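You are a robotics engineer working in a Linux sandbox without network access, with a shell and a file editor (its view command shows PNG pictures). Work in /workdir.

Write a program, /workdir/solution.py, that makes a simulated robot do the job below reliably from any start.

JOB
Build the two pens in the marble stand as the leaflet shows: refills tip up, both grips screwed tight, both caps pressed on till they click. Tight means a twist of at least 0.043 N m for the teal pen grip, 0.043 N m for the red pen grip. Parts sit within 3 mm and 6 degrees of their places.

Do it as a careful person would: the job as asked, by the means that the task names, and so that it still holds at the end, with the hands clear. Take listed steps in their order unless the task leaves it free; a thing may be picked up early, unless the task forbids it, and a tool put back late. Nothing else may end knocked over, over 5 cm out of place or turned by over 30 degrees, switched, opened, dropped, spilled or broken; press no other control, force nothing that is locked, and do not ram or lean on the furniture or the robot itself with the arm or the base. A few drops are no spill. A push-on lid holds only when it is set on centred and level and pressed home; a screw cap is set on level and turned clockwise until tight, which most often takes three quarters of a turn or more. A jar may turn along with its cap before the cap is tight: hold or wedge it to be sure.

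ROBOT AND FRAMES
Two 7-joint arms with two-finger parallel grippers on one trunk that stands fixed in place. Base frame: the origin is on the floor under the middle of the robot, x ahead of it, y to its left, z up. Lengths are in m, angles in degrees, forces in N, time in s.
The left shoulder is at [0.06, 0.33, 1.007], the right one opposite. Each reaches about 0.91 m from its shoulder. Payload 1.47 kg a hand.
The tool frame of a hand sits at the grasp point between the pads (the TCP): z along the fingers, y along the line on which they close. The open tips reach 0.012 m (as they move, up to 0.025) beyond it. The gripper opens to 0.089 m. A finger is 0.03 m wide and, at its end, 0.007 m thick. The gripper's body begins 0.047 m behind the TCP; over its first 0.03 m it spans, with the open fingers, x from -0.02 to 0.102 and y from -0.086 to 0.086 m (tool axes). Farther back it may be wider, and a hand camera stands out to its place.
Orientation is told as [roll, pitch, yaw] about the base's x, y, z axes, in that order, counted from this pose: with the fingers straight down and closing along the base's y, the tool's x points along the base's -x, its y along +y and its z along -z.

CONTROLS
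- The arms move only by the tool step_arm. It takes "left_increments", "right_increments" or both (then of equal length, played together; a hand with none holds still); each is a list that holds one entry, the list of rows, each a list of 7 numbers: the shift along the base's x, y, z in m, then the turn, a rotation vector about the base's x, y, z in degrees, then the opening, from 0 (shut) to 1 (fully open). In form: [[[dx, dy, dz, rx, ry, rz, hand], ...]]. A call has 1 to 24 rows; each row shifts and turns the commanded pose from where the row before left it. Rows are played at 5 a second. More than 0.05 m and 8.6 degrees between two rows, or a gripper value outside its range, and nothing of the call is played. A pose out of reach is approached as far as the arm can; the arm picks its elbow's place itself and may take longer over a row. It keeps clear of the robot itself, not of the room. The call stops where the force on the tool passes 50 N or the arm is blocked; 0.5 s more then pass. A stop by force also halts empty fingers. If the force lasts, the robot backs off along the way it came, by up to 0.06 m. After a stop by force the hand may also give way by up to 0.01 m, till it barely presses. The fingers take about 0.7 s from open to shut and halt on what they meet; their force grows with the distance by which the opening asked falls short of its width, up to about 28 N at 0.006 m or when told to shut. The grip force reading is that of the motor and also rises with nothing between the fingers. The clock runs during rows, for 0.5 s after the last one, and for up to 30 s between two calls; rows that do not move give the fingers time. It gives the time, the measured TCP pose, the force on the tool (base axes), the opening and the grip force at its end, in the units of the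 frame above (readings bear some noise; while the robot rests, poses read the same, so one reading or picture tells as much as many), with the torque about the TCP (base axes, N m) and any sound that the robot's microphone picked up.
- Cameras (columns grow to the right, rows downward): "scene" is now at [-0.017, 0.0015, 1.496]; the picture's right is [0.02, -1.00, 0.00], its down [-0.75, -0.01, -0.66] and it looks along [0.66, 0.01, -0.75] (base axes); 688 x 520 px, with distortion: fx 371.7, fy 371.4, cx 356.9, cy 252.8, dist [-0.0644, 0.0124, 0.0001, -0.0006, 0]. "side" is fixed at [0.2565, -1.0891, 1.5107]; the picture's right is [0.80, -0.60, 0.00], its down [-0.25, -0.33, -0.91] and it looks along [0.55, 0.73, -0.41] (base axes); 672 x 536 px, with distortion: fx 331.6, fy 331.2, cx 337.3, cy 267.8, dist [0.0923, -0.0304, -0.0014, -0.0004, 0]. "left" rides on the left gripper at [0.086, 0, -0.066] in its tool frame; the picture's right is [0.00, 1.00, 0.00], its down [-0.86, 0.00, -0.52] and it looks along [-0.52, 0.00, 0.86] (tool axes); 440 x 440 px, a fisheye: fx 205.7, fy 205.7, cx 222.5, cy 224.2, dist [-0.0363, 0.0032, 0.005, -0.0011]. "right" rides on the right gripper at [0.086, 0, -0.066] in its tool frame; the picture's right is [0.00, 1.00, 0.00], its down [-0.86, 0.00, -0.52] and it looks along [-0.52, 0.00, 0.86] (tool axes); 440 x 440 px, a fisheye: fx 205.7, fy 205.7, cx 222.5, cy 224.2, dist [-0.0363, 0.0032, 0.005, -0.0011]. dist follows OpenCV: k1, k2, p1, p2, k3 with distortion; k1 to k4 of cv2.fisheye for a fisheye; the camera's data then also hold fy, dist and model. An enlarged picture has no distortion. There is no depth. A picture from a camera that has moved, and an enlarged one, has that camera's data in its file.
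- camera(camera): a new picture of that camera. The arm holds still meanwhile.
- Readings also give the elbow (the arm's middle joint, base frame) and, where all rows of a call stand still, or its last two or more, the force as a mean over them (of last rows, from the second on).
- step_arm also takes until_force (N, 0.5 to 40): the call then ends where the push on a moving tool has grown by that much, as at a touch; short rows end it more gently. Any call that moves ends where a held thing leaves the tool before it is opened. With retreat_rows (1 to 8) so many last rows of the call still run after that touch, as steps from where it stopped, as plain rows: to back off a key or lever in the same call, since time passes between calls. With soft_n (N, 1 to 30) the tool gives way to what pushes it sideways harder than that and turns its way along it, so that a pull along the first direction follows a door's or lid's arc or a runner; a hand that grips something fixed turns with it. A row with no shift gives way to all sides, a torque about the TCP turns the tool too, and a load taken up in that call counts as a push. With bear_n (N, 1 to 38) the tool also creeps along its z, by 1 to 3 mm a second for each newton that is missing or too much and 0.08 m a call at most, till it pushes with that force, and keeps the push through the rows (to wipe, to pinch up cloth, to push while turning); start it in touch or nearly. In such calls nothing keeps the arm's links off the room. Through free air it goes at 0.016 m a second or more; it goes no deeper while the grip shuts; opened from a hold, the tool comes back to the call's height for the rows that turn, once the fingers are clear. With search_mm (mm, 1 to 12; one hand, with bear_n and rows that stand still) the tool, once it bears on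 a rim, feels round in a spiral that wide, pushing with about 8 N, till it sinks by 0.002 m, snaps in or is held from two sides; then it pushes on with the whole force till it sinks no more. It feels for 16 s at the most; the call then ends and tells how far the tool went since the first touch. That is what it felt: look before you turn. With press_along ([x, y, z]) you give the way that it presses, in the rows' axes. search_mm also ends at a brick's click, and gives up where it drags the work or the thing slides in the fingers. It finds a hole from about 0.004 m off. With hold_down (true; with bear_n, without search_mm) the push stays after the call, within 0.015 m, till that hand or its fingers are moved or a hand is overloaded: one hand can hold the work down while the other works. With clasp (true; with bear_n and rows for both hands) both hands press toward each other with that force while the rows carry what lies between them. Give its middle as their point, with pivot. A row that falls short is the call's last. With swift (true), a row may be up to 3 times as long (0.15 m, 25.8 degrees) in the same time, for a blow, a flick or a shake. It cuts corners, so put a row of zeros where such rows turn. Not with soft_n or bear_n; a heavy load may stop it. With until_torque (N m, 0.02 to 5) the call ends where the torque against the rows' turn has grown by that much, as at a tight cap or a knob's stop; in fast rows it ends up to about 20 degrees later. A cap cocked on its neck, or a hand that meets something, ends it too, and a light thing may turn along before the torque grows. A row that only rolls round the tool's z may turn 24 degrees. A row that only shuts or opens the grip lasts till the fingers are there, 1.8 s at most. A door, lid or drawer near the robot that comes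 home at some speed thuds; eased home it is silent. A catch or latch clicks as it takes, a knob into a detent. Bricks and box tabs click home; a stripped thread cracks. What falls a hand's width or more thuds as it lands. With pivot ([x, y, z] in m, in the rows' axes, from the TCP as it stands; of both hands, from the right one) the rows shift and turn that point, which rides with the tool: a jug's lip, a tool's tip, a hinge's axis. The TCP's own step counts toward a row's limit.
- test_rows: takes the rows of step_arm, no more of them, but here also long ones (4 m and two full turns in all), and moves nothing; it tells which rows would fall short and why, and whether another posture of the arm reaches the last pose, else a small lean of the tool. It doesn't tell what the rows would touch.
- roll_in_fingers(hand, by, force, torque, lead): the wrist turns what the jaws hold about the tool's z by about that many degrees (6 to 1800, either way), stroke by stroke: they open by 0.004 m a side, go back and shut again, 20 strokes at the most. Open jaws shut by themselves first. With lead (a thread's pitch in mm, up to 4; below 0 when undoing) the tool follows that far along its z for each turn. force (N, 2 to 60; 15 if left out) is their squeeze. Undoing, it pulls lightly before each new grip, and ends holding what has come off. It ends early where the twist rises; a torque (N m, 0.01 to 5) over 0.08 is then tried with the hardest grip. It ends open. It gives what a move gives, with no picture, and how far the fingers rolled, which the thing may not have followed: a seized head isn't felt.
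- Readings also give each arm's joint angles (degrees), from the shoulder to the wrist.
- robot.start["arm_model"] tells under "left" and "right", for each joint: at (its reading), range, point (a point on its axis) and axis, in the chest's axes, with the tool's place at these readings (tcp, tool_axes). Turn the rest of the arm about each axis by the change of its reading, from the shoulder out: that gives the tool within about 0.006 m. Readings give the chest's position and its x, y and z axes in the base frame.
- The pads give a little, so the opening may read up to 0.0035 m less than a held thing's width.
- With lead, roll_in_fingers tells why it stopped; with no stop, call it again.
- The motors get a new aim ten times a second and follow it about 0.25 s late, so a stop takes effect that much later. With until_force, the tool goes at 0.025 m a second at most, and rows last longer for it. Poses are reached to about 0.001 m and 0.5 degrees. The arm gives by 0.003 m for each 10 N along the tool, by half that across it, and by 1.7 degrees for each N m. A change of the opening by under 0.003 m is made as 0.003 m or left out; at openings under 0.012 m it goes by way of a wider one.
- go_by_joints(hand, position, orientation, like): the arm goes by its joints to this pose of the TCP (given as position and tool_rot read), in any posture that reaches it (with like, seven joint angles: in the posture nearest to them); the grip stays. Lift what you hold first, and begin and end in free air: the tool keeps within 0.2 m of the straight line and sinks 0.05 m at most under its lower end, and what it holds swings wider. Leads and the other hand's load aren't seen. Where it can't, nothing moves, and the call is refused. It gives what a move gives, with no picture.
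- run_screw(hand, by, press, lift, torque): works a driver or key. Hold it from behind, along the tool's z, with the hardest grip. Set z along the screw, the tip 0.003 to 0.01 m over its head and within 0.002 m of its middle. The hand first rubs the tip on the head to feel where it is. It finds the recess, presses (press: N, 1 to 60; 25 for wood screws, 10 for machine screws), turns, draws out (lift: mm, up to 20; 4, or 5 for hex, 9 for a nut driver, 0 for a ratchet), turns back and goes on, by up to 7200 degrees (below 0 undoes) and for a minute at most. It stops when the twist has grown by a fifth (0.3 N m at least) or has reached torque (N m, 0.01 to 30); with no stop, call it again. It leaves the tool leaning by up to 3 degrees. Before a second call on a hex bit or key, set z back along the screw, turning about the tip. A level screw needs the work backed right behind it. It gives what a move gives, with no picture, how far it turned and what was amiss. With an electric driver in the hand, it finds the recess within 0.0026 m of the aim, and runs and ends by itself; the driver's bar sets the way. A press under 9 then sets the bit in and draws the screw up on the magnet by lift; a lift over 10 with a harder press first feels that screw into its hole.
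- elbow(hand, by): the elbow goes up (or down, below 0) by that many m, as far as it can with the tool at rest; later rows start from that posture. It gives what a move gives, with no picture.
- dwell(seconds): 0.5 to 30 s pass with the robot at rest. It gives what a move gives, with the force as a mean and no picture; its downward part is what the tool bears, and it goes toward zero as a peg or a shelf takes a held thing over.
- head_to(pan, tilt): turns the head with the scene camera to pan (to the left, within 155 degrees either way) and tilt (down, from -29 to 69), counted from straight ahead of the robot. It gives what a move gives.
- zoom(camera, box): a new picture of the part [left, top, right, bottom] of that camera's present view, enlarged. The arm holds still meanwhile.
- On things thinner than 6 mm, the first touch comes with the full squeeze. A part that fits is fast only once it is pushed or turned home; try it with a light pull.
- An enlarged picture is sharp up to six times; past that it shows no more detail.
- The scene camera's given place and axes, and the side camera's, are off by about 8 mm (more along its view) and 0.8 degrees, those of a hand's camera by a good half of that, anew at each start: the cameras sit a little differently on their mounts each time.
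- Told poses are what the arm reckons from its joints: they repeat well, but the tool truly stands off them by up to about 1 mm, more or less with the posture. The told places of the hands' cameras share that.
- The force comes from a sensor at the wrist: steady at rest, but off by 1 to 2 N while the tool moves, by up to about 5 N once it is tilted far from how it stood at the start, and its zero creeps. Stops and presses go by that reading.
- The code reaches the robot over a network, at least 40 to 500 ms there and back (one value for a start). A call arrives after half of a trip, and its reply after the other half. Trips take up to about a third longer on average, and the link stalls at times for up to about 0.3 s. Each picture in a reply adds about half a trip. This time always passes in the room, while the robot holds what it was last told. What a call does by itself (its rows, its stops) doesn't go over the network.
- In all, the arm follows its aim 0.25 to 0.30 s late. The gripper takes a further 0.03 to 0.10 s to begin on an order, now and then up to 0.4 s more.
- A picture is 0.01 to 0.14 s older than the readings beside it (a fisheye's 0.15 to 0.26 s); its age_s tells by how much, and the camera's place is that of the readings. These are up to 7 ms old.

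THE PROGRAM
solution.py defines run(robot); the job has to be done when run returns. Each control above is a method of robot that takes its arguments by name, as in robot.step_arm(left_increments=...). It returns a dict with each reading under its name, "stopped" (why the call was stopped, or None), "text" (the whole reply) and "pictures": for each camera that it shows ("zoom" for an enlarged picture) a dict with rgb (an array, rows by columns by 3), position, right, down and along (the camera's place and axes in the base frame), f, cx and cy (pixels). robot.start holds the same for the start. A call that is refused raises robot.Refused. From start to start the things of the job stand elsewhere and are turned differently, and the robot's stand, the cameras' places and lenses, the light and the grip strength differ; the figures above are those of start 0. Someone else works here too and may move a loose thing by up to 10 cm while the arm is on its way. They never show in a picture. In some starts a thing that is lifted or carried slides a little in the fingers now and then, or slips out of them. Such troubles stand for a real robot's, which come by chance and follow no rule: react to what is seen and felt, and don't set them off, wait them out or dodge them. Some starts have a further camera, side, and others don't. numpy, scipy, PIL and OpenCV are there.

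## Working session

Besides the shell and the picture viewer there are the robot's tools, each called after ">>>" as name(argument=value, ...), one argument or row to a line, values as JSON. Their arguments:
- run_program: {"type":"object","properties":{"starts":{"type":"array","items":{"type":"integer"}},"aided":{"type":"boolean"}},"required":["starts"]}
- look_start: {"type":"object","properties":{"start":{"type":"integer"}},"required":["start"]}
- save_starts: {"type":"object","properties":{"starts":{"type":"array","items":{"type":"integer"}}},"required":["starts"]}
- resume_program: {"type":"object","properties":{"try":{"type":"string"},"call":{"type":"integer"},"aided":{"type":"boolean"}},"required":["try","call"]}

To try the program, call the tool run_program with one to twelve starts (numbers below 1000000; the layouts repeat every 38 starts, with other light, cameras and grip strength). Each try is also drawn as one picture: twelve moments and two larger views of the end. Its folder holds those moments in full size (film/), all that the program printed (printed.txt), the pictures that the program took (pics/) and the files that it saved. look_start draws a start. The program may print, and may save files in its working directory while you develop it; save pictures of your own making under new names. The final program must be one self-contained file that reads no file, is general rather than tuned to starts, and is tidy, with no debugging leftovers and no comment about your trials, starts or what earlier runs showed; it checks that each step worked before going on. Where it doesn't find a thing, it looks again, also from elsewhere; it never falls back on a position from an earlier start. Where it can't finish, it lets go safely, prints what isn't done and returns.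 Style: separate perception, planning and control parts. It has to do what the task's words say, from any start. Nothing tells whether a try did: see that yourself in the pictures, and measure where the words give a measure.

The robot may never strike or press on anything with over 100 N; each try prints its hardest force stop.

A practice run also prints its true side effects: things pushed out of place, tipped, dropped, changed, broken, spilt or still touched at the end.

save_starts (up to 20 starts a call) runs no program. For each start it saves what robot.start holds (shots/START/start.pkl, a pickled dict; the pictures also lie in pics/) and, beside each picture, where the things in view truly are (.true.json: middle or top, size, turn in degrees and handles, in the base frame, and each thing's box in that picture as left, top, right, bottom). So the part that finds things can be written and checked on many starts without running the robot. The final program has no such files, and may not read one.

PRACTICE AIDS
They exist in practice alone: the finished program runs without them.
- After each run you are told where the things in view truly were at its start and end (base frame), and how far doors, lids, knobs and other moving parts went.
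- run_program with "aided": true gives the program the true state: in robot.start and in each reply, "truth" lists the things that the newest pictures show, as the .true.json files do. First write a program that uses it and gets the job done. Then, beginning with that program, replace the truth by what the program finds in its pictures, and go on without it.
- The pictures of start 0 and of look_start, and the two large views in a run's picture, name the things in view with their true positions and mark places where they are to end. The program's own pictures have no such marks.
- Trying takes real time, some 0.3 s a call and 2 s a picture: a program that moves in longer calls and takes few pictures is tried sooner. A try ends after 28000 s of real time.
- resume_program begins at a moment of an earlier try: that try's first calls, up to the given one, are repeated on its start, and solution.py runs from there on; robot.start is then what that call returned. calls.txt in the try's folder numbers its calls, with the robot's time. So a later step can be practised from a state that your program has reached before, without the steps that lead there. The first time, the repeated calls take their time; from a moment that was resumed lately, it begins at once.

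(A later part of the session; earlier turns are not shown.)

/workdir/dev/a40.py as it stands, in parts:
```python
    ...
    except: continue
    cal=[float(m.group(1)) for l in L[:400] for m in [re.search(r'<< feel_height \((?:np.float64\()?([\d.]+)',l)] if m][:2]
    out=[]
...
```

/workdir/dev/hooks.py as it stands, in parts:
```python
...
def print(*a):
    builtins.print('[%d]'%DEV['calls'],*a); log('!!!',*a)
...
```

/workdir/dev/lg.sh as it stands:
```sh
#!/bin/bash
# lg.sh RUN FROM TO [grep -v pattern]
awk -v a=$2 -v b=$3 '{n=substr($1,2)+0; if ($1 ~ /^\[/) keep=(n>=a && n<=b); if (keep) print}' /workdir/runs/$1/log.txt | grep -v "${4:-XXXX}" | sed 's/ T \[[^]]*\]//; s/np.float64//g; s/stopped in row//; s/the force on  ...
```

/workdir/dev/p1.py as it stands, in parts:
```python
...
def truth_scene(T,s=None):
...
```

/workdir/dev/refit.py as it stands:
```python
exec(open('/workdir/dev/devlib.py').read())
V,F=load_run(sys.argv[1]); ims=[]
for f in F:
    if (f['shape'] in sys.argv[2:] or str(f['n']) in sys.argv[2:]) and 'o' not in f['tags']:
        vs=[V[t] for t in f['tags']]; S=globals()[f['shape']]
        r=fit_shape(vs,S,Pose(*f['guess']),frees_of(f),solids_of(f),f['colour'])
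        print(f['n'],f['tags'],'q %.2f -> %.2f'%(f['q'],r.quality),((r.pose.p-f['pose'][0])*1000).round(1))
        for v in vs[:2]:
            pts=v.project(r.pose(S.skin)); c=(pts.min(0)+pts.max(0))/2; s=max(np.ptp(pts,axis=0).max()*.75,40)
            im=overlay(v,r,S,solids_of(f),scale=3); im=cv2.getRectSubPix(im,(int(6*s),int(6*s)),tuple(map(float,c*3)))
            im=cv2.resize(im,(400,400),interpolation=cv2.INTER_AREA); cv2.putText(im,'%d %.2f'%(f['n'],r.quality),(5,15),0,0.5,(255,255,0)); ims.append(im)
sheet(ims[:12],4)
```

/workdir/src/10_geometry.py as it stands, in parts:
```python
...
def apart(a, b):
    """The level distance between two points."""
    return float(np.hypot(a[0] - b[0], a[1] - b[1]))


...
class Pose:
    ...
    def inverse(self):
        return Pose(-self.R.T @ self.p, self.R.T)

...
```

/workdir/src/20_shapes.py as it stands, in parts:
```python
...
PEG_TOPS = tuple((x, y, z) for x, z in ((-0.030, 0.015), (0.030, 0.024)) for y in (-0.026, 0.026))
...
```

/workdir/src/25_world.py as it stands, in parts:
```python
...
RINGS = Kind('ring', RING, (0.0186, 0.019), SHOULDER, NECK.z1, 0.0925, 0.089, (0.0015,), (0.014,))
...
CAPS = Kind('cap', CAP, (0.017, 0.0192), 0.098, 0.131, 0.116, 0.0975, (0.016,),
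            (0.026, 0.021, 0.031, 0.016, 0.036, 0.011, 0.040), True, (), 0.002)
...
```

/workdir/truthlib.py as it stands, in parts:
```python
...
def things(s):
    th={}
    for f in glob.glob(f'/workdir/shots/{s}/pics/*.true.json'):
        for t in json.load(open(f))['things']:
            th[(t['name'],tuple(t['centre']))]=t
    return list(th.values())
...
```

```bash
cd /workdir; W=190 dev/lg.sh 033_start234 528 600 'RACK\|BOARD\|BARREL\|REFILL\|GRIP\|LEAFLET' | head -90
```

```text
[529 1134]   fit173 STAND q0.94 [768.3,-16.6,739.8] d [-1.2,-1.5,0.0] ax [0.0,0.0,57.3] yaw -0.0 ['o']
[529 1134]   fit174 STAND q0.85 [768.0,-16.1,739.8] d [-1.6,-1.1,0.0] ax [0.0,0.0,57.3] yaw -0.0 ['o']
[533 1134]   fit196 CAP q0.70 [695.3,-11.0,748.3] d [-0.9,0.7,0.0] ax [1.7,-57.3,0.0] yaw 0.0 [532]
[533 1134]   fit197 CAP q0.68 [695.3,-11.0,747.8] d [-0.0,-0.1,-0.5] ax [2.0,-57.2,1.1] yaw -88.2 [532,533]
[533 1134]   fit198 CAP q0.67 [695.1,-11.1,747.8] d [-0.1,-0.0,0.0] ax [2.0,-57.2,1.1] yaw -88.2 [532]
[533 1134]   fit199 CAP q0.73 [695.4,-11.0,747.8] d [0.1,0.0,0.0] ax [2.0,-57.2,1.1] yaw -88.2 [533]
[533 1134]   fit200 CAP q0.67 [696.6,-57.5,748.3] d [-1.4,-1.9,0.0] ax [-1.6,57.3,0.0] yaw 0.0 [532]
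[533 1134]   fit201 CAP q0.60 [696.8,-57.3,749.4] d [0.1,0.2,1.2] ax [-1.7,57.2,-2.1] yaw -88.6 [532,533]
[533 1134]   fit202 CAP q0.61 [696.7,-57.7,749.4] d [-0.1,-0.3,0.0] ax [-1.7,57.2,-2.1] yaw -88.6 [532]
[533 1134]   fit203 CAP q0.70 [697.0,-57.4,749.4] d [0.2,-0.0,0.0] ax [-1.7,57.2,-2.1] yaw -88.6 [533]
[533 1134]   fit204 CAP q0.23 [695.3,-33.4,739.8] d [-3.9,-7.5,0.0] ax [0.0,0.0,57.3] yaw 0.0 [532]
[533 1134]   fit205 CAP q0.26 [696.6,-39.8,748.0] d [1.3,-6.4,8.2] ax [0.0,0.0,57.3] yaw 0.0 [532,533]
[533 1134]   fit206 CAP q0.25 [696.7,-40.0,748.0] d [0.1,-0.2,0.0] ax [0.0,0.0,57.3] yaw 0.0 [532]
[533 1134]   fit207 CAP q0.30 [696.6,-39.8,748.0] d [-0.1,-0.0,0.0] ax [0.0,0.0,57.3] yaw 0.0 [533]
[533 1134] << survey 
      red cap [696.1,-35.0,748.3] ax [ 0.04 -1.    0.  ]
[533 1134] >> fit cap red
[534 1153]    . l 19  [360.7,459.9,1119.7] F [0.8,0.9,-0.3] op 0.0118 q [-2,-40,-14,128,-11,79,10] 
[535 1156]    . r 7  [591.9,-77.7,1040.0] F [-0.4,0.6,0.5] op 0.0118 q [49,1,-24,115,2,34,-2] 
[536 1158]    . r 6  [591.7,-78.3,947.9] F [-0.5,0.6,0.5] op 0.0118 q [47,8,-22,123,9,19,-7] 
[537 1158]   fit208 RING q0.82 [767.2,-60.9,835.8] d [-2.3,-0.9,0.0] ax [0.0,0.0,57.3] yaw -0.0 [537]
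[537 1158]   fit209 CAP q0.22 [767.2,-60.6,845.8] d [0.0,0.3,-3.0] ax [0.0,0.0,57.3] yaw -0.0 [537]
[537 1158] << find_on_pen (None,[])
[538 1161]    . r 4  [613.3,-11.2,948.4] F [-0.3,0.5,0.8] op 0.0118 q [51,17,-22,111,15,23,-10] 
[539 1161]   fit210 RING q0.80 [767.4,-61.5,835.8] d [-2.2,-1.5,0.0] ax [0.0,0.0,57.3] yaw -0.0 [539]
[539 1161]   fit211 CAP q0.14 [767.0,-62.2,842.0] d [-0.4,-0.7,-6.7] ax [0.0,0.0,57.3] yaw -0.0 [539]
[539 1161] << find_on_pen (None,[])
[540 1164]    . r 5  [609.1,-143.6,948.2] F [-0.5,0.8,0.3] op 0.0118 q [47,7,-28,125,9,19,-7] 
[541 1164]   fit212 RING q0.74 [767.4,-60.7,835.8] d [-2.1,-0.7,-0.0] ax [0.0,0.0,57.3] yaw -0.0 [541]
[541 1164]   fit213 CAP q0.21 [767.5,-60.9,841.7] d [0.1,-0.2,-7.1] ax [0.0,0.0,57.3] yaw -0.0 [541]
[541 1164] << find_on_pen (None,[])
[541 1164] << plan_pick None
[541 1164] << plan_pick ('left','tilt',84,'held',[-21.2,0.0,21.7],'gap',0.007,'az',0)
[541 1164] << plan_shift ('right',0.0192,[605.6,45.1,748.3])
[541 1164] >> approach right
[542 1172]    . r 12  [694.0,-14.1,947.8] F [-0.3,0.3,0.4] op 0.0281 q [26,53,-8,43,18,81,-73] 
[543 1173]    . r 3  [693.8,-14.1,945.9] F [-0.5,0.0,0.3] op 0.0281 q [26,53,-8,43,18,81,-73] 
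[544 1173]   fit214 CAP q0.65 [696.1,-10.7,748.4] d [0.9,0.3,0.1] ax [2.0,-57.3,0.0] yaw -178.0 [544]
[544 1173]   fit215 CAP q0.73 [696.2,-10.7,747.6] d [0.1,0.1,-0.7] ax [1.8,-57.2,3.0] yaw -88.3 [544]
[544 1173] << refind ([696.9,-34.7,748.4],[('red pen cap',[696.0,-34.0,748.0],2.0,90)])
[545 1177]    . r 7  [696.4,-13.4,796.8] F [-0.2,0.1,0.2] op 0.0281 q [27,58,-6,59,19,61,-77] 
[546 1177]   fit216 CAP q0.87 [695.7,-10.1,749.0] d [-0.4,0.6,0.6] ax [2.4,-57.2,0.0] yaw -177.6 [546]
[546 1177]   fit217 CAP q0.94 [695.8,-10.0,749.2] d [0.0,0.2,0.3] ax [2.4,-57.2,0.1] yaw -89.8 [546]
[546 1177] << refind ([696.7,-34.1,749.0],[('red pen cap',[696.0,-34.0,748.0],2.0,90)])
[546 1177] << still_possible True
[546 1177] >> take right
[547 1179]    . r 2  [696.3,-12.5,798.0] F [-0.3,-0.3,0.0] op 0.0281 q [27,58,-6,58,18,61,-77] 
[548 1181]    . r 5 {'until_force': 3} [696.3,-12.3,777.6] F [-0.3,-0.5,0.3] op 0.0281 q [27,60,-6,58,18,59,-78] 
[549 1183]    . r 2  [695.3,-12.8,777.6] F [0.0,-0.1,0.5] op 0.0281 q [27,59,-6,59,18,59,-78] 
[550 1184]    . r 5 {'until_force': 3} [695.2,-13.2,774.0] F [-0.4,-0.2,0.4] op 0.0281 q [27,60,-6,59,18,58,-78] 
[551 1186]    . r 2  [695.2,-13.2,774.2] F [-0.4,-0.1,0.8] op 0.0163 q [27,60,-6,59,18,58,-78] 
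[552 1188]    . r 7  [695.6,-12.8,799.5] F [-0.6,-0.1,-0.1] op 0.0163 q [28,58,-8,59,20,61,-78] 
[552 1188] >> put_down 
[553 1193]    . r 21  [586.9,30.2,951.5] F [-0.5,-0.7,-0.4] op 0.0163 q [29,51,6,44,1,96,-146] 
[554 1196]    . r 7  [608.3,44.6,803.4] F [-0.3,-0.4,-0.2] op 0.0163 q [31,62,3,48,4,80,-148] 
[555 1198]    . r 12 {'until_force': 3} [608.2,45.0,774.3] F [-0.3,-0.5,-0.1] op 0.0163 q [31,64,3,50,3,77,-149] {'stopped': ' 10 (right hand): FORCE
[556 1200]    . r 2  [608.2,45.0,774.2] F [-0.4,-0.5,-0.4] op 0.0326 q [31,64,3,50,3,77,-149] 
[556 1200] << plan_pick ('left','tilt',84,'held',[-21.2,0.0,21.7],'gap',0.007,'az',0)
[556 1200] >> approach left
[557 1207]    . r 24  [535.2,-103.9,1119.3] F [-0.6,-0.2,-0.3] op 0.0326 q [28,15,-5,72,6,96,-105] 
[558 1212]    . r 24  [401.0,-379.2,1119.6] F [-0.7,0.2,0.2] op 0.0326 q [6,-33,-11,123,-6,80,-17] 
[559 1215]    . r 8  [361.1,-459.6,1119.2] F [-0.4,0.1,0.1] op 0.0326 q [-8,-39,-10,128,-8,78,8] 
[560 1216]    . r 2  [360.5,-460.0,1121.4] F [-0.5,-0.1,0.4] op 0.0326 q [-8,-39,-10,128,-8,79,8] 
[561 1220]    . l 16  [574.0,72.1,1119.8] F [1.0,1.0,-0.3] op 0.0329 q [23,33,5,45,0,107,27] 
[562 1223]    . l 8  [629.3,44.9,942.7] F [0.7,1.1,-0.3] op 0.0329 q [23,41,4,61,0,83,26] 
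[563 1223]   fit218 CAP q0.67 [605.9,44.8,748.3] d [0.3,-0.2,-0.0] ax [57.3,1.3,0.0] yaw -88.7 [563]
[563 1223]   fit219 CAP q0.78 [603.1,45.0,743.6] d [-2.8,0.1,-4.7] ax [57.1,1.4,-4.6] yaw -178.6 [563]
[563 1223]   fit220 CAP q0.70 [605.9,44.8,748.3] d [2.9,-0.1,-0.0] ax [57.3,1.4,-0.0] yaw -88.6 [563]
[563 1223] << refind ([629.9,45.4,748.3],[('red pen cap',[631.0,45.0,748.0],91.0,90)])
[564 1227]    . l 7  [630.2,44.3,794.0] F [0.9,0.9,-0.2] op 0.0329 q [23,48,4,74,0,63,27] 
[565 1229]    . l 2  [628.7,45.8,794.7] F [0.9,0.9,-0.7] op 0.0329 q [23,48,4,74,0,64,27] 
[566 1229]   fit221 CAP q0.82 [605.8,44.9,748.8] d [-0.1,0.1,0.5] ax [57.3,1.3,-0.0] yaw -88.7 [566]
[566 1229]   fit222 CAP q0.87 [607.2,44.9,750.0] d [1.4,0.0,1.2] ax [57.3,1.2,0.8] yaw 1.1 [566]
[566 1229] << refind ([629.8,45.4,748.8],[('red pen cap',[631.0,45.0,748.0],91.0,90)])
[566 1229] << still_possible True
[566 1229] >> take left
[567 1232]    . l 2  [628.9,45.8,794.9] F [0.9,0.9,-0.3] op 0.0329 q [23,48,4,74,0,64,27] 
[568 1234]    . l 6 {'until_force': 3} [629.2,45.9,771.5] F [1.1,0.7,0.1] op 0.0329 q [23,50,4,74,0,61,27] 
[569 1237]    . l 9 {'until_force': 3} [629.1,45.9,765.9] F [0.7,1.2,0.2] op 0.0329 q [23,51,4,74,0,60,27] {'stopped': ' 9 (left hand): FORCE
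[570 1238]    . l 2  [629.1,45.7,766.7] F [0.9,1.3,-0.3] op 0.0329 q [23,51,4,74,0,61,27] 
[571 1239]    . l 2  [629.1,45.6,767.5] F [1.4,0.7,0.5] op 0.0163 q [23,50,4,74,0,61,27] {'stopped': ' 1 (left hand): the force on the tool passed its limit at 50 N (the readings are from af
[572 1241]    . l 7  [629.4,45.8,793.0] F [0.9,1.0,-0.6] op 0.0163 q [23,48,4,74,0,63,27] {'stops so far': '1,the hardest at 50 N'}
[572 1241] >> insert red
[573 1247]    . l 24  [772.6,-61.1,964.5] F [1.2,1.2,0.0] op 0.0163 q [37,57,-12,82,5,-40,7] {'stops so far': '1,the hardest at 50 N'}
[574 1249]    . l 3  [772.9,-61.3,965.0] F [1.2,1.2,0.2] op 0.0163 q [44,59,-17,80,21,-39,0] {'stops so far': '1,the hardest at 50 N'}
[575 1250]    . l 4  [773.5,-60.7,915.4] F [1.0,1.0,0.0] op 0.0163 q [43,66,-17,76,21,-42,1] {'stops so far': '1,the hardest at 50 N'}
[576 1250]   fit223 CAP q0.78 [790.5,-67.5,892.9] d [0.7,-0.0,0.1] ax [0.0,-0.3,57.3] yaw -19.9 [576]
[576 1250]   fit224 CAP q0.77 [790.2,-67.4,893.4] d [0.4,0.1,0.5] ax [-0.3,-0.2,57.3] yaw -19.9 [576]
[576 1250] << find_in_hand ([790.5,-67.6,916.9],'guess',[789.9,-67.6,916.8],[('red pen cap',[792.0,-69.0,918.0],25.0,0)])
[576 1250]   fit225 RING q0.00 [766.7,-60.7,835.8] d [-2.9,-0.7,0.0] ax [0.0,0.0,57.3] yaw -0.0 [576]
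```

```bash
cd /workdir; cat dev/show.py | head -20; python3 dev/show.py 033_start234 576 >/dev/null; grep -l "stops so far" runs/02[678]_*/log.txt runs/033_*/log.txt | sed 's/runs.//; s/.log.txt//' | tr '\n' ' '; echo; grep -h -B2 "passed its limit" runs/02[78]_*/log.txt runs/033_*/log.txt | sed 's/ T \[[^]]*\]//; s/, /,/g; s/q \[[^]]*\]//' | cut -c1-150 | head -40
```

```text
exec(open('/workdir/dev/devlib.py').read())
V,F=load_run(sys.argv[1]); ims=[]
for t in sys.argv[2:]:
    v=V[int(t)]; im=(255*(v.rgb/255)**.8).astype('u1').copy(); cv2.putText(im,t,(5,15),0,0.5,(255,255,0)); ims.append(im)
sheet(ims,min(len(ims),3))
033_start225 033_start234 
[569 1237]    . l 9 {'until_force': 3} [629.1,45.9,765.9] F [0.7,1.2,0.2] op 0.0329  {'stopped': 'stopped in row 9 (left hand): the force on the tool 
[570 1238]    . l 2  [629.1,45.7,766.7] F [0.9,1.3,-0.3] op 0.0329  
[571 1239]    . l 2  [629.1,45.6,767.5] F [1.4,0.7,0.5] op 0.0163  {'stopped': 'stopped in row 1 (left hand): the force on the tool passed its limit a
--
[607 1314]    . l 9 {'until_force': 3} [629.2,45.4,766.0] F [1.0,1.0,0.0] op 0.0329  {'stopped': 'stopped in row 9 (left hand): the force on the tool 
[608 1316]    . l 2  [629.4,45.2,766.9] F [1.1,1.1,-0.2] op 0.0329  {'stops so far': '1,the hardest at 50 N'}
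[609 1317]    . l 2  [629.7,45.1,767.7] F [1.0,1.5,2.3] op 0.0163  {'stopped': 'stopped in row 1 (left hand): the force on the tool passed its limit a
--
[645 1393]    . l 9 {'until_force': 3} [629.3,45.7,765.8] F [1.1,1.3,-0.1] op 0.0329  {'stopped': 'stopped in row 9 (left hand): the force on the tool
[646 1394]    . l 2  [629.2,45.8,766.7] F [1.3,1.1,-0.4] op 0.0329  {'stops so far': '2,the hardest at 50 N'}
[647 1395]    . l 2  [629.5,45.3,767.4] F [1.5,0.8,1.0] op 0.0163  {'stopped': 'stopped in row 1 (left hand): the force on the tool passed its limit a
```

View /workdir/pics/m.png

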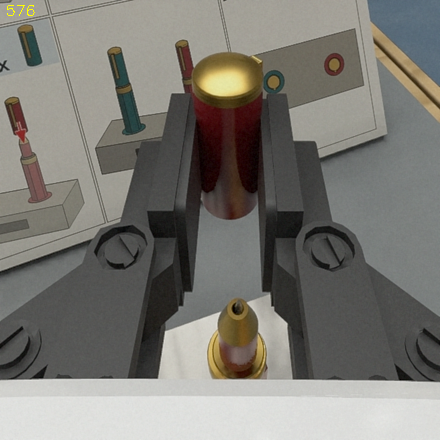

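```bash
cd /workdir; W=170 dev/lg.sh 033_start260 356 362 'RACK\|BOARD\|BARREL\|REFILL\|GRIP\|LEAFLET\|   \. ' | head -14; echo ...; W=170 dev/lg.sh 033_start260 488 590 'RACK\|BOARD\|BARREL\|REFILL\|GRIP\|LEAFLET\|   \. \|STAND\|RING\|find_on_pen\|fit[0-9]* CAP q0.[0-3]' | head -50
```

```text
[359 656]   fit149 CAP q0.56 [514.4,-290.6,734.8] d [-3.0,7.0,0.1] ax [37.3,43.5,0.5] yaw 52.2 [359]
[359 656]   fit150 CAP q0.82 [517.6,-286.5,746.2] d [3.2,4.1,11.3] ax [38.1,42.7,-2.3] yaw -131.4 [359]
[359 656]   fit151 CAP q0.60 [520.2,-283.4,748.6] d [2.6,3.1,-0.0] ax [38.4,42.5,-0.0] yaw -42.1 [359]
[359 656] << refind ([536.3,-265.6,748.6],[('teal pen cap',[538.0,-263.0,760.0],138.0,90)])
[361 659]   fit152 CAP q0.24 [520.4,-285.1,748.8] d [0.2,-1.7,0.2] ax [37.1,43.7,-0.0] yaw -40.3 [361]
[361 659]   fit153 CAP q0.38 [522.1,-282.7,747.3] d [1.7,2.4,-1.5] ax [36.2,42.4,13.1] yaw 49.5 [361]
[361 659]   fit154 CAP q0.38 [522.9,-281.6,748.7] d [0.8,1.1,0.1] ax [36.1,42.5,13.1] yaw 49.6 [361]
[361 659] << refind (None,[('teal pen cap',[538.0,-263.0,760.0],138.0,90)])
[361 659] !!! Trouble with getting the teal pen's cap put in place: the cap is not where it was.
[361 659] >> recover  
...
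[490 888]   fit265 CAP q0.77 [622.5,-125.6,748.6] d [-2.4,3.7,0.0] ax [39.9,-41.1,0.0] yaw 0.0 [489]
[490 888]   fit266 CAP q0.85 [621.4,-125.2,750.1] d [-1.1,0.5,1.4] ax [39.1,-41.8,2.6] yaw -46.4 [489,490]
[490 888]   fit267 CAP q0.84 [621.4,-125.2,750.1] d [-0.0,0.0,0.0] ax [39.1,-41.8,2.6] yaw -46.4 [489]
[490 888]   fit268 CAP q0.90 [622.7,-126.4,750.1] d [1.2,-1.2,0.0] ax [39.1,-41.8,2.6] yaw -46.4 [490]
[490 888]   fit269 CAP q0.72 [654.9,-159.0,748.6] d [-0.4,2.2,0.0] ax [-39.9,41.1,0.0] yaw 0.0 [489]
[490 888]   fit270 CAP q0.80 [653.5,-159.2,751.9] d [-1.4,-0.2,3.3] ax [-39.0,41.9,-3.1] yaw -46.5 [489,490]
[490 888]   fit271 CAP q0.75 [653.4,-159.2,751.9] d [-0.0,0.0,0.0] ax [-39.0,41.9,-3.1] yaw -46.5 [489]
[490 888]   fit272 CAP q0.97 [653.7,-159.6,751.9] d [0.2,-0.4,0.0] ax [-39.0,41.9,-3.1] yaw -46.5 [490]
[490 888]   fit276 CAP q0.68 [629.1,-133.2,740.9] d [1.6,-1.3,0.0] ax [0.0,0.0,57.3] yaw 0.0 [490]
[490 888] << survey 
      red cap [637.8,-142.7,748.6] ax [ 0.68 -0.73  0.  ]
[490 888] >> fit cap red
[498 907] << plan_pick ('right','tilt',70,'held',[-8.9,-0.0,30.3],'gap',0.007,'az',-47)
[498 907] >> approach right
[500 914]   fit283 CAP q0.64 [620.2,-125.1,748.8] d [-1.2,0.1,0.2] ax [39.8,-41.3,0.0] yaw 43.9 [500]
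[500 914]   fit284 CAP q0.70 [621.3,-126.2,752.1] d [1.1,-1.0,3.3] ax [39.7,-41.3,-0.2] yaw 127.8 [500]
[500 914] << refind ([636.9,-142.4,748.8],[('red pen cap',[636.0,-143.0,750.0],44.0,90)])
[502 917]   fit285 CAP q0.44 [619.0,-124.0,749.5] d [-1.3,1.1,0.6] ax [39.5,-41.5,0.0] yaw 43.6 [502]
[502 917]   fit286 CAP q0.84 [621.5,-126.4,752.4] d [2.5,-2.4,3.0] ax [39.6,-41.4,0.3] yaw -42.3 [502]
[502 917] << refind (None,[('red pen cap',[636.0,-143.0,750.0],44.0,90)])
[502 917] !!! Trouble with getting the red pen's cap put in place: the cap is not where it was.
[502 917] >> recover  
[513 928]   fit310 CAP q0.69 [621.3,-125.6,748.6] d [-3.2,3.0,0.0] ax [40.0,-41.0,0.0] yaw 0.0 [512]
[513 928]   fit311 CAP q0.71 [621.2,-125.7,749.6] d [-0.1,-0.2,0.9] ax [39.3,-41.5,4.3] yaw -46.1 [512,513]
[513 928]   fit312 CAP q0.73 [621.0,-125.7,749.6] d [-0.1,0.0,0.0] ax [39.3,-41.5,4.3] yaw -46.1 [512]
[513 928]   fit313 CAP q0.78 [621.8,-126.1,749.6] d [0.6,-0.4,0.0] ax [39.3,-41.5,4.3] yaw -46.1 [513]
[513 928]   fit314 CAP q0.57 [653.8,-159.0,748.6] d [-0.1,2.3,0.0] ax [-40.0,41.1,0.0] yaw 0.0 [512]
[513 928]   fit315 CAP q0.66 [653.0,-159.2,752.5] d [-0.8,-0.2,3.9] ax [-39.6,41.3,-2.4] yaw -46.0 [512,513]
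[513 928]   fit316 CAP q0.64 [652.9,-159.2,752.5] d [-0.1,0.1,0.0] ax [-39.6,41.3,-2.4] yaw -46.0 [512]
[513 928]   fit317 CAP q0.78 [653.5,-159.4,752.5] d [0.5,-0.2,0.0] ax [-39.6,41.3,-2.4] yaw -46.0 [513]
[513 928] << survey 
      red cap [637.6,-143.1,748.6] ax [ 0.69 -0.73  0.  ]
[513 928] >> fit cap red
[522 949] << plan_pick ('right','tilt',70,'held',[-8.9,0.0,30.3],'gap',0.007,'az',-47)
[522 949] >> approach right
[524 956]   fit328 CAP q0.63 [619.9,-125.4,748.8] d [-1.2,0.3,0.2] ax [39.7,-41.3,0.0] yaw 43.9 [524]
[524 956]   fit329 CAP q0.73 [621.0,-126.4,751.8] d [1.0,-1.0,3.0] ax [39.7,-41.3,0.2] yaw -35.2 [524]
[524 956] << refind ([636.6,-142.7,748.8],[('red pen cap',[636.0,-143.0,750.0],44.0,90)])
[526 959]   fit330 CAP q0.46 [619.3,-124.5,749.1] d [-0.6,0.9,0.3] ax [39.6,-41.4,0.0] yaw 43.7 [526]
[526 959]   fit331 CAP q0.82 [621.4,-126.3,752.5] d [2.0,-1.8,3.3] ax [39.6,-41.4,0.2] yaw -39.1 [526]
[526 959] << refind (None,[('red pen cap',[636.0,-143.0,750.0],44.0,90)])
[526 959] !!! Trouble with getting the red pen's cap put in place: the cap is not where it was.
[526 959] >> recover  
[537 970]   fit358 CAP q0.56 [634.4,-129.6,757.7] d [1.9,-0.9,0.0] ax [23.6,-47.8,-20.9] yaw 114.5 [537]
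[537 970]   fit362 CAP q0.47 [652.9,-168.4,740.1] d [2.3,-1.9,0.0] ax [-22.6,48.3,21.0] yaw 113.4 [537]
[537 970] << survey 
      red cap [642.3,-148.7,757.4] ax [ 0.41 -0.84 -0.36]
[537 970] >> fit cap red
[545 992] << plan_pick ('right','tilt',70,'held',[-4.9,0.0,24.9],'gap',0.007,'az',-64)
[545 992] >> approach right
```

```bash
cd /workdir; W=170 dev/lg.sh 033_start219 128 150 'RACK\|BOARD\|BARREL\|REFILL\|GRIP\|LEAFLET\|   \. ' | head -44
```

```text
[128 245]   fit100 RING q0.86 [699.6,-189.1,741.0] d [-0.7,0.6,-0.2] ax [0.0,0.0,57.3] yaw 0.0 [128]
[128 245] << refind ([699.6,-189.1,745.0],[('brass ring',[699.0,-189.0,744.0],-83.0,0)])
[130 248]   fit101 RING q0.89 [699.1,-189.0,740.5] d [-0.5,0.1,-0.5] ax [0.0,0.0,57.3] yaw 0.0 [130]
[130 248] << refind ([699.1,-189.0,744.5],[('brass ring',[699.0,-189.0,744.0],-83.0,0)])
[130 248] << still_possible True
[130 248] >> take right
[139 262] >> insert teal
[142 267]   fit102 RING q0.90 [699.6,-28.1,859.2] d [0.1,0.2,-0.1] ax [-0.3,-0.0,57.3] yaw 9.6 [142]
[142 267]   fit103 RING q0.97 [698.8,-28.5,858.0] d [-0.7,-0.1,-1.4] ax [0.2,0.2,57.3] yaw 9.6 [142]
[142 267] << find_in_hand ([699.6,-28.1,863.2],'guess',[699.5,-28.3,863.4],[('brass ring',[699.0,-28.0,862.0],-74.0,0)])
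[148 278]   fit106 RING q0.99 [721.1,-21.1,836.6] d [-0.0,-0.1,-3.6] ax [0.0,0.0,57.3] yaw 0.0 [148]
[148 278] << find_on_pen ((-0.61),[('brass ring',[720.0,-21.0,840.0],-74.0,0)])
[148 278] >> fit ring red
[148 278] << plan_pick None
[148 278] << plan_shift None
[148 278] !!! Trouble with getting the red pen's ring put in place: no hand can get at the part.
[148 278] >> recover  
```

```bash
cd /workdir; for r in 033_start219 033_start229 027_start166 027_start169; do echo $r; grep -E "^      (None ring|\[\()|!!!|refind.*ring|>> fit ring|<< survey|plan_shift" runs/$r/log.txt | sed 's/np.float64//g; s/, /,/g' | awk '/>> fit refill/{exit} {print}' | cut -c1-170 | head -24; done
```

```text
033_start219
[68 115] << survey 
      None ring [785.1,-182.1,745.2] ax [0. 0. 1.]
      None ring [700.3,-189.7,745.2] ax [0. 0. 1.]
      [('stand',[720.8,-65.3,741.2],0.0),('rack',[674.6,148.1,741.2],20.7),('board',[597.5,-244.5,741.2],7.5)]
[122 228] >> fit ring teal
[128 245] << refind ([699.6,-189.1,745.0],[('brass ring',[699.0,-189.0,744.0],-83.0,0)])
[130 248] << refind ([699.1,-189.0,744.5],[('brass ring',[699.0,-189.0,744.0],-83.0,0)])
[148 278] >> fit ring red
[148 278] << plan_shift None
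[148 278] !!! Trouble with getting the red pen's ring put in place: no hand can get at the part.
[164 289] << survey 
      None ring [784.9,-181.8,745.2] ax [0. 0. 1.]
      [('stand',[720.8,-65.3,741.2],0.0),('rack',[675.1,148.3,741.2],20.7),('board',[598.6,-243.6,741.2],7.4)]
[164 289] >> fit ring red
[172 319] << plan_shift None
[172 319] !!! Trouble with getting the red pen's ring put in place: no hand can get at the part.
[187 329] << survey 
      None ring [785.8,-182.5,745.2] ax [0. 0. 1.]
      [('stand',[720.8,-65.3,741.2],0.0),('rack',[674.0,148.2,741.2],20.7),('board',[597.4,-244.2,741.2],7.3)]
[187 329] >> fit ring red
[195 357] << plan_shift None
[195 357] !!! Trouble with getting the red pen's ring put in place: no hand can get at the part.
[210 367] << survey 
      None ring [785.2,-182.4,745.2] ax [0. 0. 1.]
033_start229
[69 116] << survey 
      None ring [612.9,28.3,744.6] ax [0. 0. 1.]
      None ring [531.6,33.8,744.6] ax [0. 0. 1.]
      [('stand',[720.4,34.7,740.6],0.1),('leaflet',[803.6,7.1,740.6],5.1),('rack',[602.3,238.5,740.6],11.5),('board',[688.3,-156.3,740.6],0.3)]
[118 228] >> fit ring teal
[121 233] << refind ([612.5,28.9,744.5],[('brass ring',[612.0,29.0,744.0],177.0,0)])
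[123 236] !!! Trouble with getting the teal pen's ring put in place: the ring is not where it was.
[140 246] << survey 
      None ring [652.2,273.2,765.7] ax [0. 0. 1.]
      None ring [531.5,33.2,744.6] ax [0. 0. 1.]
      [('stand',[720.4,34.7,740.6],0.1),('leaflet',[802.4,7.6,740.6],5.1),('rack',[602.8,238.2,740.6],11.5),('board',[688.3,-156.5,740.6],0.5)]
[140 246] >> fit ring teal
[152 286] << refind ([530.9,34.1,744.5],[('brass ring',[531.0,35.0,744.0],31.0,0)])
[154 289] << refind ([531.2,34.6,744.6],[('brass ring',[531.0,35.0,744.0],31.0,0)])
[172 321] >> fit ring red
[172 321] << plan_shift None
[172 321] !!! Trouble with getting the red pen's ring put in place: no hand can get at the part.
[191 332] << survey 
      None ring [608.7,-42.3,744.6] ax [0. 0. 1.]
      [('stand',[720.4,34.7,740.6],0.1),('leaflet',[804.7,7.8,740.6],5.1),('rack',[601.9,238.8,740.6],11.5),('board',[688.3,-156.5,740.6],0.5)]
[191 332] >> fit ring red
[203 373] << refind ([609.1,-42.6,744.4],[('brass ring',[609.0,-42.0,744.0],177.0,0)])
[205 376] << refind ([608.8,-42.5,744.1],[('brass ring',[609.0,-42.0,744.0],177.0,0)])
[521 1070] !!! Trouble with getting the red pen's cap put in place: injected drop.
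027_start166
[72 105] << survey 
      None ring [541.9,-327.1,744.8] ax [0. 0. 1.]
      None ring [563.8,-278.8,756.8] ax [0. 0. 1.]
      [('stand',[619.7,-65.2,740.8],0.0),('leaflet',[717.0,-38.1,740.8],-2.5),('rack',[593.9,148.1,740.8],-32.9),('board',[534.9,-253.1,740.8],2.1)]
[121 197] >> fit ring teal
[124 203] << refind (None,[('brass ring',[542.0,-326.0,744.0],-130.0,180)])
[124 203] !!! Trouble with getting the teal pen's ring put in place: the ring is not where it was.
[143 212] << survey 
      None ring [653.1,138.5,765.7] ax [0. 0. 1.]
      None ring [429.3,-20.0,744.8] ax [0. 0. 1.]
      [('stand',[619.7,-65.2,740.8],0.0),('leaflet',[715.9,-38.0,740.8],-2.4),('rack',[593.9,147.9,740.8],-32.9),('board',[534.9,-253.3,740.8],2.1)]
[143 212] >> fit ring teal
[154 243] << refind ([429.1,-19.1,744.7],[('brass ring',[429.0,-19.0,744.0],-110.0,0)])
[156 245] << refind ([428.4,-19.3,744.6],[('brass ring',[429.0,-19.0,744.0],-110.0,0)])
[175 273] >> fit ring red
[175 273] << plan_shift None
[175 273] !!! Trouble with getting the red pen's ring put in place: no hand can get at the part.
[190 283] << survey 
      None ring [652.0,139.4,767.0] ax [0. 0. 1.]
      [('stand',[619.7,-65.2,740.8],0.0),('leaflet',[718.8,-38.5,740.8],-2.4),('rack',[593.6,148.7,740.8],-32.9),('board',[535.5,-252.5,740.8],2.0)]
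[190 283] >> fit ring red
[199 307] << plan_shift None
[199 307] !!! Trouble with getting the red pen's ring put in place: no hand can get at the part.
[219 320] << survey 
027_start169
[67 107] << survey 
      None ring [590.1,-303.1,743.9] ax [0. 0. 1.]
      None ring [688.2,-331.9,743.9] ax [0. 0. 1.]
      [('stand',[669.6,-115.1,739.9],-0.0),('leaflet',[768.4,-140.5,739.9],0.9),('rack',[643.8,94.6,739.9],-23.6),('board',[679.4,-277.1,739.9],-1.7)]
[114 207] >> fit ring teal
[119 221] << refind ([589.3,-302.8,743.7],[('brass ring',[590.0,-303.0,744.0],180.0,0)])
[121 224] << refind ([588.8,-302.5,743.4],[('brass ring',[590.0,-303.0,744.0],180.0,0)])
[138 252] >> fit ring red
[138 252] << plan_shift None
[138 252] !!! Trouble with getting the red pen's ring put in place: no hand can get at the part.
[155 264] << survey 
      None ring [686.7,-322.1,755.9] ax [0. 0. 1.]
      [('stand',[669.6,-115.1,739.9],-0.0),('leaflet',[767.0,-139.8,739.9],0.8),('rack',[643.8,94.5,739.9],-23.7),('board',[679.0,-277.2,739.9],-1.6)]
[155 264] >> fit ring red
[167 298] << refind ([686.2,-321.9,755.8],[('brass ring',[687.0,-322.0,756.0],-82.0,0)])
[169 300] << refind ([686.4,-321.6,755.5],[('brass ring',[687.0,-322.0,756.0],-82.0,0)])
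[462 848] !!! Trouble with getting the red pen's cap put in place: the left hand did not arrive: stopped in row 9 (left hand): the held thing left the tool; the commanded
[475 859] << survey 
      [('stand',[669.6,-115.1,739.9],-0.0),('leaflet',[769.6,-140.4,739.9],0.8),('rack',[643.6,94.9,739.9],-23.6),('board',[679.3,-276.1,739.9],-1.7)]
[484 883] << plan_shift ('left',0.048,[505.6,-115.1,748.4])
```

```bash
cd /workdir; grep -h "LEAFLET q" runs/033_start219/log.txt | cut -c1-130; echo; for d in runs/02[78]_* runs/033_*; do echo -n "${d##*t}:"; grep "LEAFLET q" $d/log.txt | head -3 | sed 's/.* q\([0-9.]*\) .*/\1/' | tr '\n' ','; echo -n ' '; done; echo; W=150 dev/lg.sh 033_start229 128 140 '   \. \|RACK\|BOARD\|BARREL\|REFILL\|GRIP\|CAP' | grep RING | head -20; cat dev/a32.py; python3 dev/a32.py 033_start219 50 1 >/dev/null
```

```text
[58 115]   fit35 LEAFLET q0.50 [845.1, -120.9, 741.2] d [39.3, -75.7, 0.0] ax [0.0, 0.0, 57.3] yaw -10.5 ['o', 'o']
[156 289]   fit109 LEAFLET q0.49 [844.4, -120.9, 741.2] d [38.6, -75.6, 0.0] ax [0.0, 0.0, 57.3] yaw -10.5 ['o', 'o']
[179 329]   fit164 LEAFLET q0.47 [847.6, -121.7, 741.2] d [41.8, -76.4, 0.0] ax [0.0, 0.0, 57.3] yaw -10.3 ['o', 'o']
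[202 367]   fit219 LEAFLET q0.51 [845.0, -121.0, 741.2] d [39.2, -75.8, 0.0] ax [0.0, 0.0, 57.3] yaw -10.5 ['o', 'o']
[568 1068]   fit343 LEAFLET q0.54 [844.3, -118.3, 741.2] d [38.6, -73.0, 0.0] ax [0.0, 0.0, 57.3] yaw -10.5 ['o', 'o']

153:0.80,0.70, 158:0.94, 161:0.79, 164:0.86,0.81,0.70, 165:0.84,0.82, 166:0.76,0.80,0.77, 168:0.75, 169:0.85,0.88,0.75, 172:0.85, 173:0.79, 179:0.79, 184:0.80,0.84, 192:0.78,0.83,0.73, 193:0.96,0.89,0.97, 195:0.86,0.88,0.86, 197:0.75,0.86,0.79, 201:0.89,0.84,0.81, 208:0.82,0.83,0.80, 209:0.83,0.78,0.84, 212:0.86,0.83,0.76, 214:0.69,0.74,0.75, 215:0.84,0.77,0.75, 216:0.87,0.86,0.88, 218:0.96,0.73,0.93, 219:0.50,0.49,0.47, 223:0.92,0.55, 224:0.75,0.84,0.65, 225:0.83,0.78,0.85, 226:0.67,0.82,0.68, 227:0.71,0.74,0.71, 229:0.79,0.76,0.75, 234:0.86,0.87,0.81, 238:0.78,0.79,0.63, 244:0.61,0.67, 259:0.82,0.88,0.77, 260:0.84,0.76,0.75, 
[138 246]   fit158 RING q0.39 [653.5,272.9,768.6] d [1.1,-2.1,0.0] ax [0.0,0.0,57.3] yaw 0.0 [137]
[138 246]   fit159 RING q0.48 [652.2,273.2,761.7] d [-1.3,0.2,-6.8] ax [0.0,0.0,57.3] yaw 0.0 [137,138]
[138 246]   fit160 RING q0.42 [652.4,273.4,761.7] d [0.2,0.2,0.0] ax [0.0,0.0,57.3] yaw 0.0 [137]
[138 246]   fit161 RING q0.88 [651.6,273.1,761.7] d [-0.6,-0.0,0.0] ax [0.0,0.0,57.3] yaw 0.0 [138]
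[140 246]   fit162 RING q0.92 [531.1,33.7,740.6] d [1.8,2.8,0.0] ax [0.0,0.0,57.3] yaw 0.0 [139]
[140 246]   fit163 RING q0.89 [531.5,33.2,741.6] d [0.4,-0.6,1.1] ax [0.0,0.0,57.3] yaw 0.0 [139,140]
[140 246]   fit164 RING q0.92 [531.6,33.2,741.6] d [0.1,-0.0,0.0] ax [0.0,0.0,57.3] yaw 0.0 [139]
[140 246]   fit165 RING q0.86 [531.4,33.1,741.6] d [-0.1,-0.0,0.0] ax [0.0,0.0,57.3] yaw 0.0 [140]
exec(open('/workdir/dev/devlib.py').read())
V,F,S=survey_calls(sys.argv[1]); ims=[]
for n,stand in [s for s in S if s[0]>int(sys.argv[2])][:int(sys.argv[3])]:
    for o in overheads(V,n,stand):
        im=np.clip(o.rgb,0,255).astype('u1').copy()
        if len(sys.argv)>4: im[o.tints[sys.argv[4]]>.5]=(255,0,255)
        cv2.putText(im,'%d'%n,(5,15),0,.5,(255,255,0)); ims.append(im)
sheet(ims,2)
```

View /workdir/pics/m.png

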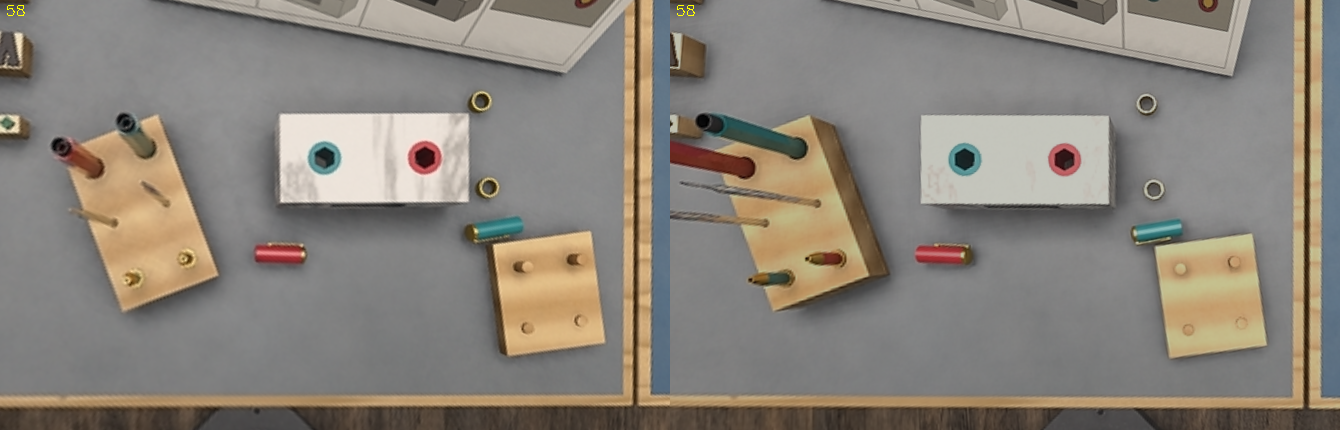

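```bash
cd /workdir; cat truthlib.py | head -30; sed -n 1,30p dev/p1.py; cat dev/devlib.py | head -70
```

```text
import json,pickle,glob
import numpy as np
def things(s):
    th={}
    for f in glob.glob(f'/workdir/shots/{s}/pics/*.true.json'):
        for t in json.load(open(f))['things']:
            th[(t['name'],tuple(t['centre']))]=t
    return list(th.values())
def start(s):
    return pickle.load(open(f'/workdir/shots/{s}/start.pkl','rb'))
exec(open('/workdir/dev/devlib.py').read())
sys.path.insert(0,'/workdir')
from truthlib import *
import time
STANDS={0:(.67,.035),1:(.67,.035),4:(.77,-.065),6:(.77,-.015),13:(.67,.035),23:(.72,-.015),29:(.77,-.015)}
def truth_scene(T,s=None):
    sc=Scene(); g=lambda n:[t for t in T if n in t['name']]
    S=g('marble'); sc.stand=upright([*(S[0]['centre'][:2] if S else STANDS[s]),.74])
    for t in g('barrel rack'): sc.rack=upright([*t['centre'][:2],.74],t['yaw']+90)
    for t in g('peg board'): sc.board=upright([*t['centre'][:2],.74],t['yaw']+90)
    L=[t for t in g('leaflet') if abs(t['centre'][1]-sc.stand.p[1])<.15]
    for t in L: sc.leaflet=upright([*t['centre'][:2],.74],wrap(t['yaw']+90,180))@upright([-.0965,0,0])
    if not L: sc.leaflet=sc.stand@upright([.08,.02,0])
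    if sc.rack:
        for k,cols in((BARRELS,('red','teal')),(REFILLS,(None,None)),(GRIPS,('teal','red'))):
            for c,y in zip(cols,RACK_COLUMNS): sc.loose.append(Part(k,c,sc.rack@upright([k.slot[0],y,k.slot[1]])))
    for t in g('brass ring'): sc.loose.append(Part(RINGS,None,upright(np.array(t['centre'])-UP*.004)))
    for t in g('pen cap'):
        c=np.array(t['centre'],float); tl=np.radians(t['tilt']); ax=level(t['yaw']-90)*np.sin(tl)+UP*np.cos(tl)
        if t['tilt']==90: c[2]=.7485 if c[2]<.755 else .7605
        sc.loose.append(Part(CAPS,t['name'].split()[0],lying(c-ax*.024,ax)))
    return sc
if __name__=='__main__':
  for s in map(int,sys.argv[1:]) if sys.argv[1:] else range(38):
    sc=truth_scene(things(s),s); st=start(s); arms=[ArmModel(st,x) for x in SIDES]; A=dict(zip(SIDES,arms))
    o='%2d'%s; t0=time.time()
    for k in KINDS:
        o+=' |'
        for c in COLOURS:
            sup=sc.supply(k,c)
import glob,pickle,sys
src=''.join(open(f).read() for f in sorted(glob.glob('/workdir/src/*.py')))
exec(compile(src,'all_src','exec'),globals())
def overlay(view,fit,shape,solids=(),scale=1,gamma=0.7,text=None):
    im=(255*(view.rgb/255)**gamma).astype('u1')
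    im=cv2.resize(im,None,fx=scale,fy=scale)
    pts,n=visible_edges(view,shape,fit.pose,solids)
    if len(pts):
        px,found=match_edges(view,pts,n,2.0)
        for u,f in zip((view.project(pts)+.5)*scale-.5,found): cv2.circle(im,(int(round(u[0])),int(round(u[1]))),0 if scale==1 else 1,(0,255,0) if f else (255,0,255),-1)
    cv2.putText(im,text or '%.2f'%fit.quality,(5,15),0,0.5,(255,255,0))
    return im
def sheet(ims,cols=3,out='/workdir/pics/m.png'):
    h=max(i.shape[0] for i in ims); w=max(i.shape[1] for i in ims)
    W=np.zeros((h*(-(-len(ims)//cols)),w*cols,3),'u1')
    for k,i in enumerate(ims): W[k//cols*h:k//cols*h+i.shape[0],k%cols*w:k%cols*w+i.shape[1]]=i
    cv2.imwrite(out,W[...,::-1])
def xview(e,corr=None):
    pic=e['pic']; h=e['h']
    tool=Pose(np.array(e['read'][h+'_position']),axes_from_told(e['read'][h+'_tool_rot']))
    U,_,V=np.linalg.svd(np.array([pic['right'],pic['down'],pic['along']]).T)
    cam=Pose(np.array(pic['position']),U@V).toward(tool@CAMERA_MOUNT,0.5)
    return View(pic,cam if corr is None else cam@corr,tool,e['read'][h+'_opening'])
def load_survey(d):
    o=pickle.load(open(d+'/survey.pkl','rb')); V={'left':[],'right':[]}
    for e in o['views']:
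        V[e['side']].append(View(e['rgb'],e['f'],e['c'],Pose(e['cp'],e['cR']),Pose(e['tp'],e['tR']),e['op']))
    return V,list(o['truth'].values())
import os,re
from PIL import Image
def run_views(d):
    d=d if d.startswith('/') else '/workdir/runs/'+d
    ps=sorted(glob.glob(d+'/pics/*_zoom.png'),key=lambda f:int(os.path.basename(f).split('_')[0])); vs=sorted(glob.glob(d+'/view*.npz'),key=lambda f:int(re.findall(r'\d+',os.path.basename(f))[0]))
    ps=ps[len(ps)-len(vs):]; out={}
    for p,f in zip(ps,vs):
        e=np.load(f); v=View(np.array(Image.open(p).convert('RGB')),float(e['f']),e['c'],Pose(e['cp'],e['cR']),Pose(e['tp'],e['tR']),float(e['op']))
        v.tag=int(re.findall(r'\d+',os.path.basename(f))[0]); v.pic=int(os.path.basename(p).split('_')[0]); v.side=str(e['side']); out[v.tag]=v
    return out
def load_run(d):
    d=d if d.startswith('/') else '/workdir/runs/'+d
    o=pickle.load(open(d+'/dev.pkl','rb')); V={}
    pics=sorted(glob.glob(d+'/pics/*_zoom.png'),key=lambda f:int(os.path.basename(f).split('_')[0]))
    tags=sorted(o['views']); pics=pics[len(pics)-len(tags):]
    class Lazy(dict):
        def __missing__(s,k):
            e=o['views'][k]; p=pics[tags.index(k)]
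            v=View(np.array(Image.open(p).convert('RGB')),e['f'],e['c'],Pose(e['cp'],e['cR']),Pose(e['tp'],e['tR']),e['op'])
            v.tag=k; v.side=e['side']; v.truth=e['truth']; v.file=p; s[k]=v; return v
    L=Lazy(); L.tags=tags
    return L,o['fits']
def fit_of(f): return Fit(Pose(*f['pose']),f['q'],[])
def solids_of(f): return [(globals()[n],Pose(*p)) for n,p in f['solids']]
def frees_of(f): return [Freedom(*x) for x in f['free']]
def survey_calls(run):
    """[(call number of the last tile, stand pose)] of each survey"""
    V,F=load_run(run); out=[]; L=open('/workdir/runs/%s/log.txt'%run).read(); byn={f['n']:f for f in F}
    for m in re.finditer(r"\[(\d+) \d+\]   fit(\d+) STAND .*\['o'\]",L):
        f=byn[int(m.group(2))]
        if len(f['free'])==2 and (not out or out[-1][0]!=int(m.group(1))): out.append((int(m.group(1)),Pose(*f['guess'])))
    return V,F,out
def overheads(V,n,stand):
    low,high=stand.p[:2]+(-0.26,-0.31),stand.p[:2]+(0.17,0.36)
    return [overhead_view([V[n-3+2*k],V[n-2+2*k]],low,high,stand.p[2]) for k in (0,1)]
def load_state(run,call):
    o=pickle.load(open('/workdir/runs/%s/dev.pkl'%run,'rb')); R=o['states'][max(k for k in o['states'] if k<=call)]
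    P=lambda p:p and Pose(np.array(p[0]),np.array(p[1])); PP=lambda q:Part(KINDS[q[0]],q[1],P(q[2])); s=Scene()
    for n,p in R['fix'].items(): setattr(s,n,P(p))
    s.loose=[PP(q) for q in R['loose']]; s.pens={c:[PP(q) for q in R['pens'][c]] for c in COLOURS}
    return s,[ArmModel(R['start'],k) for k in SIDES]
```

```bash
cd /workdir; cat > dev/a42.py <<'E'
import sys; sys.argv=sys.argv[:1]
src_=open('/workdir/dev/p1.py').read().split("if __name__")[0]; exec(src_)
R=[];P=[];C=[]
for s in range(38):
    T=things(s); sc=truth_scene(T,s)
    if [t for t in T if 'leaflet' in t['name'] and abs(t['centre'][1]-sc.stand.p[1])<.15]:
        l=sc.stand.inverse@sc.leaflet; R.append([l.p[0],l.p[1],l.yaw])
    for p in sc.loose:
        if p.kind in(RINGS,CAPS):
            C.append((sc.stand.inverse(p.middle)[:2]))
            if sc.board and p.kind is RINGS: P.append(min(apart(p.middle,sc.board(q)) for q in PEG_TOPS))
R=np.array(R); print(R.min(0),R.max(0),len(R)); print(np.sort(P)[:6]); C=np.array(C); print(C.min(0),C.max(0))
E
python3 dev/a42.py; python3 dev/refit.py 033_start219 35 | head -5
```

```text
[0.0685     0.04023961 0.        ] [0.0932193 0.078     7.       ] 2
[0.0187465  0.02416555 0.03208427 0.05323482 0.05727696 0.05869412]
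[-0.217 -0.268] [0.123 0.138]Traceback (most recent call last):
  File "/workdir/dev/refit.py", line 12, in <module>
    sheet(ims[:12],4)
    ~~~~~^^^^^^^^^^^^
  File "<string>", line 14, in sheet
ValueError: max() iterable argument is empty
```

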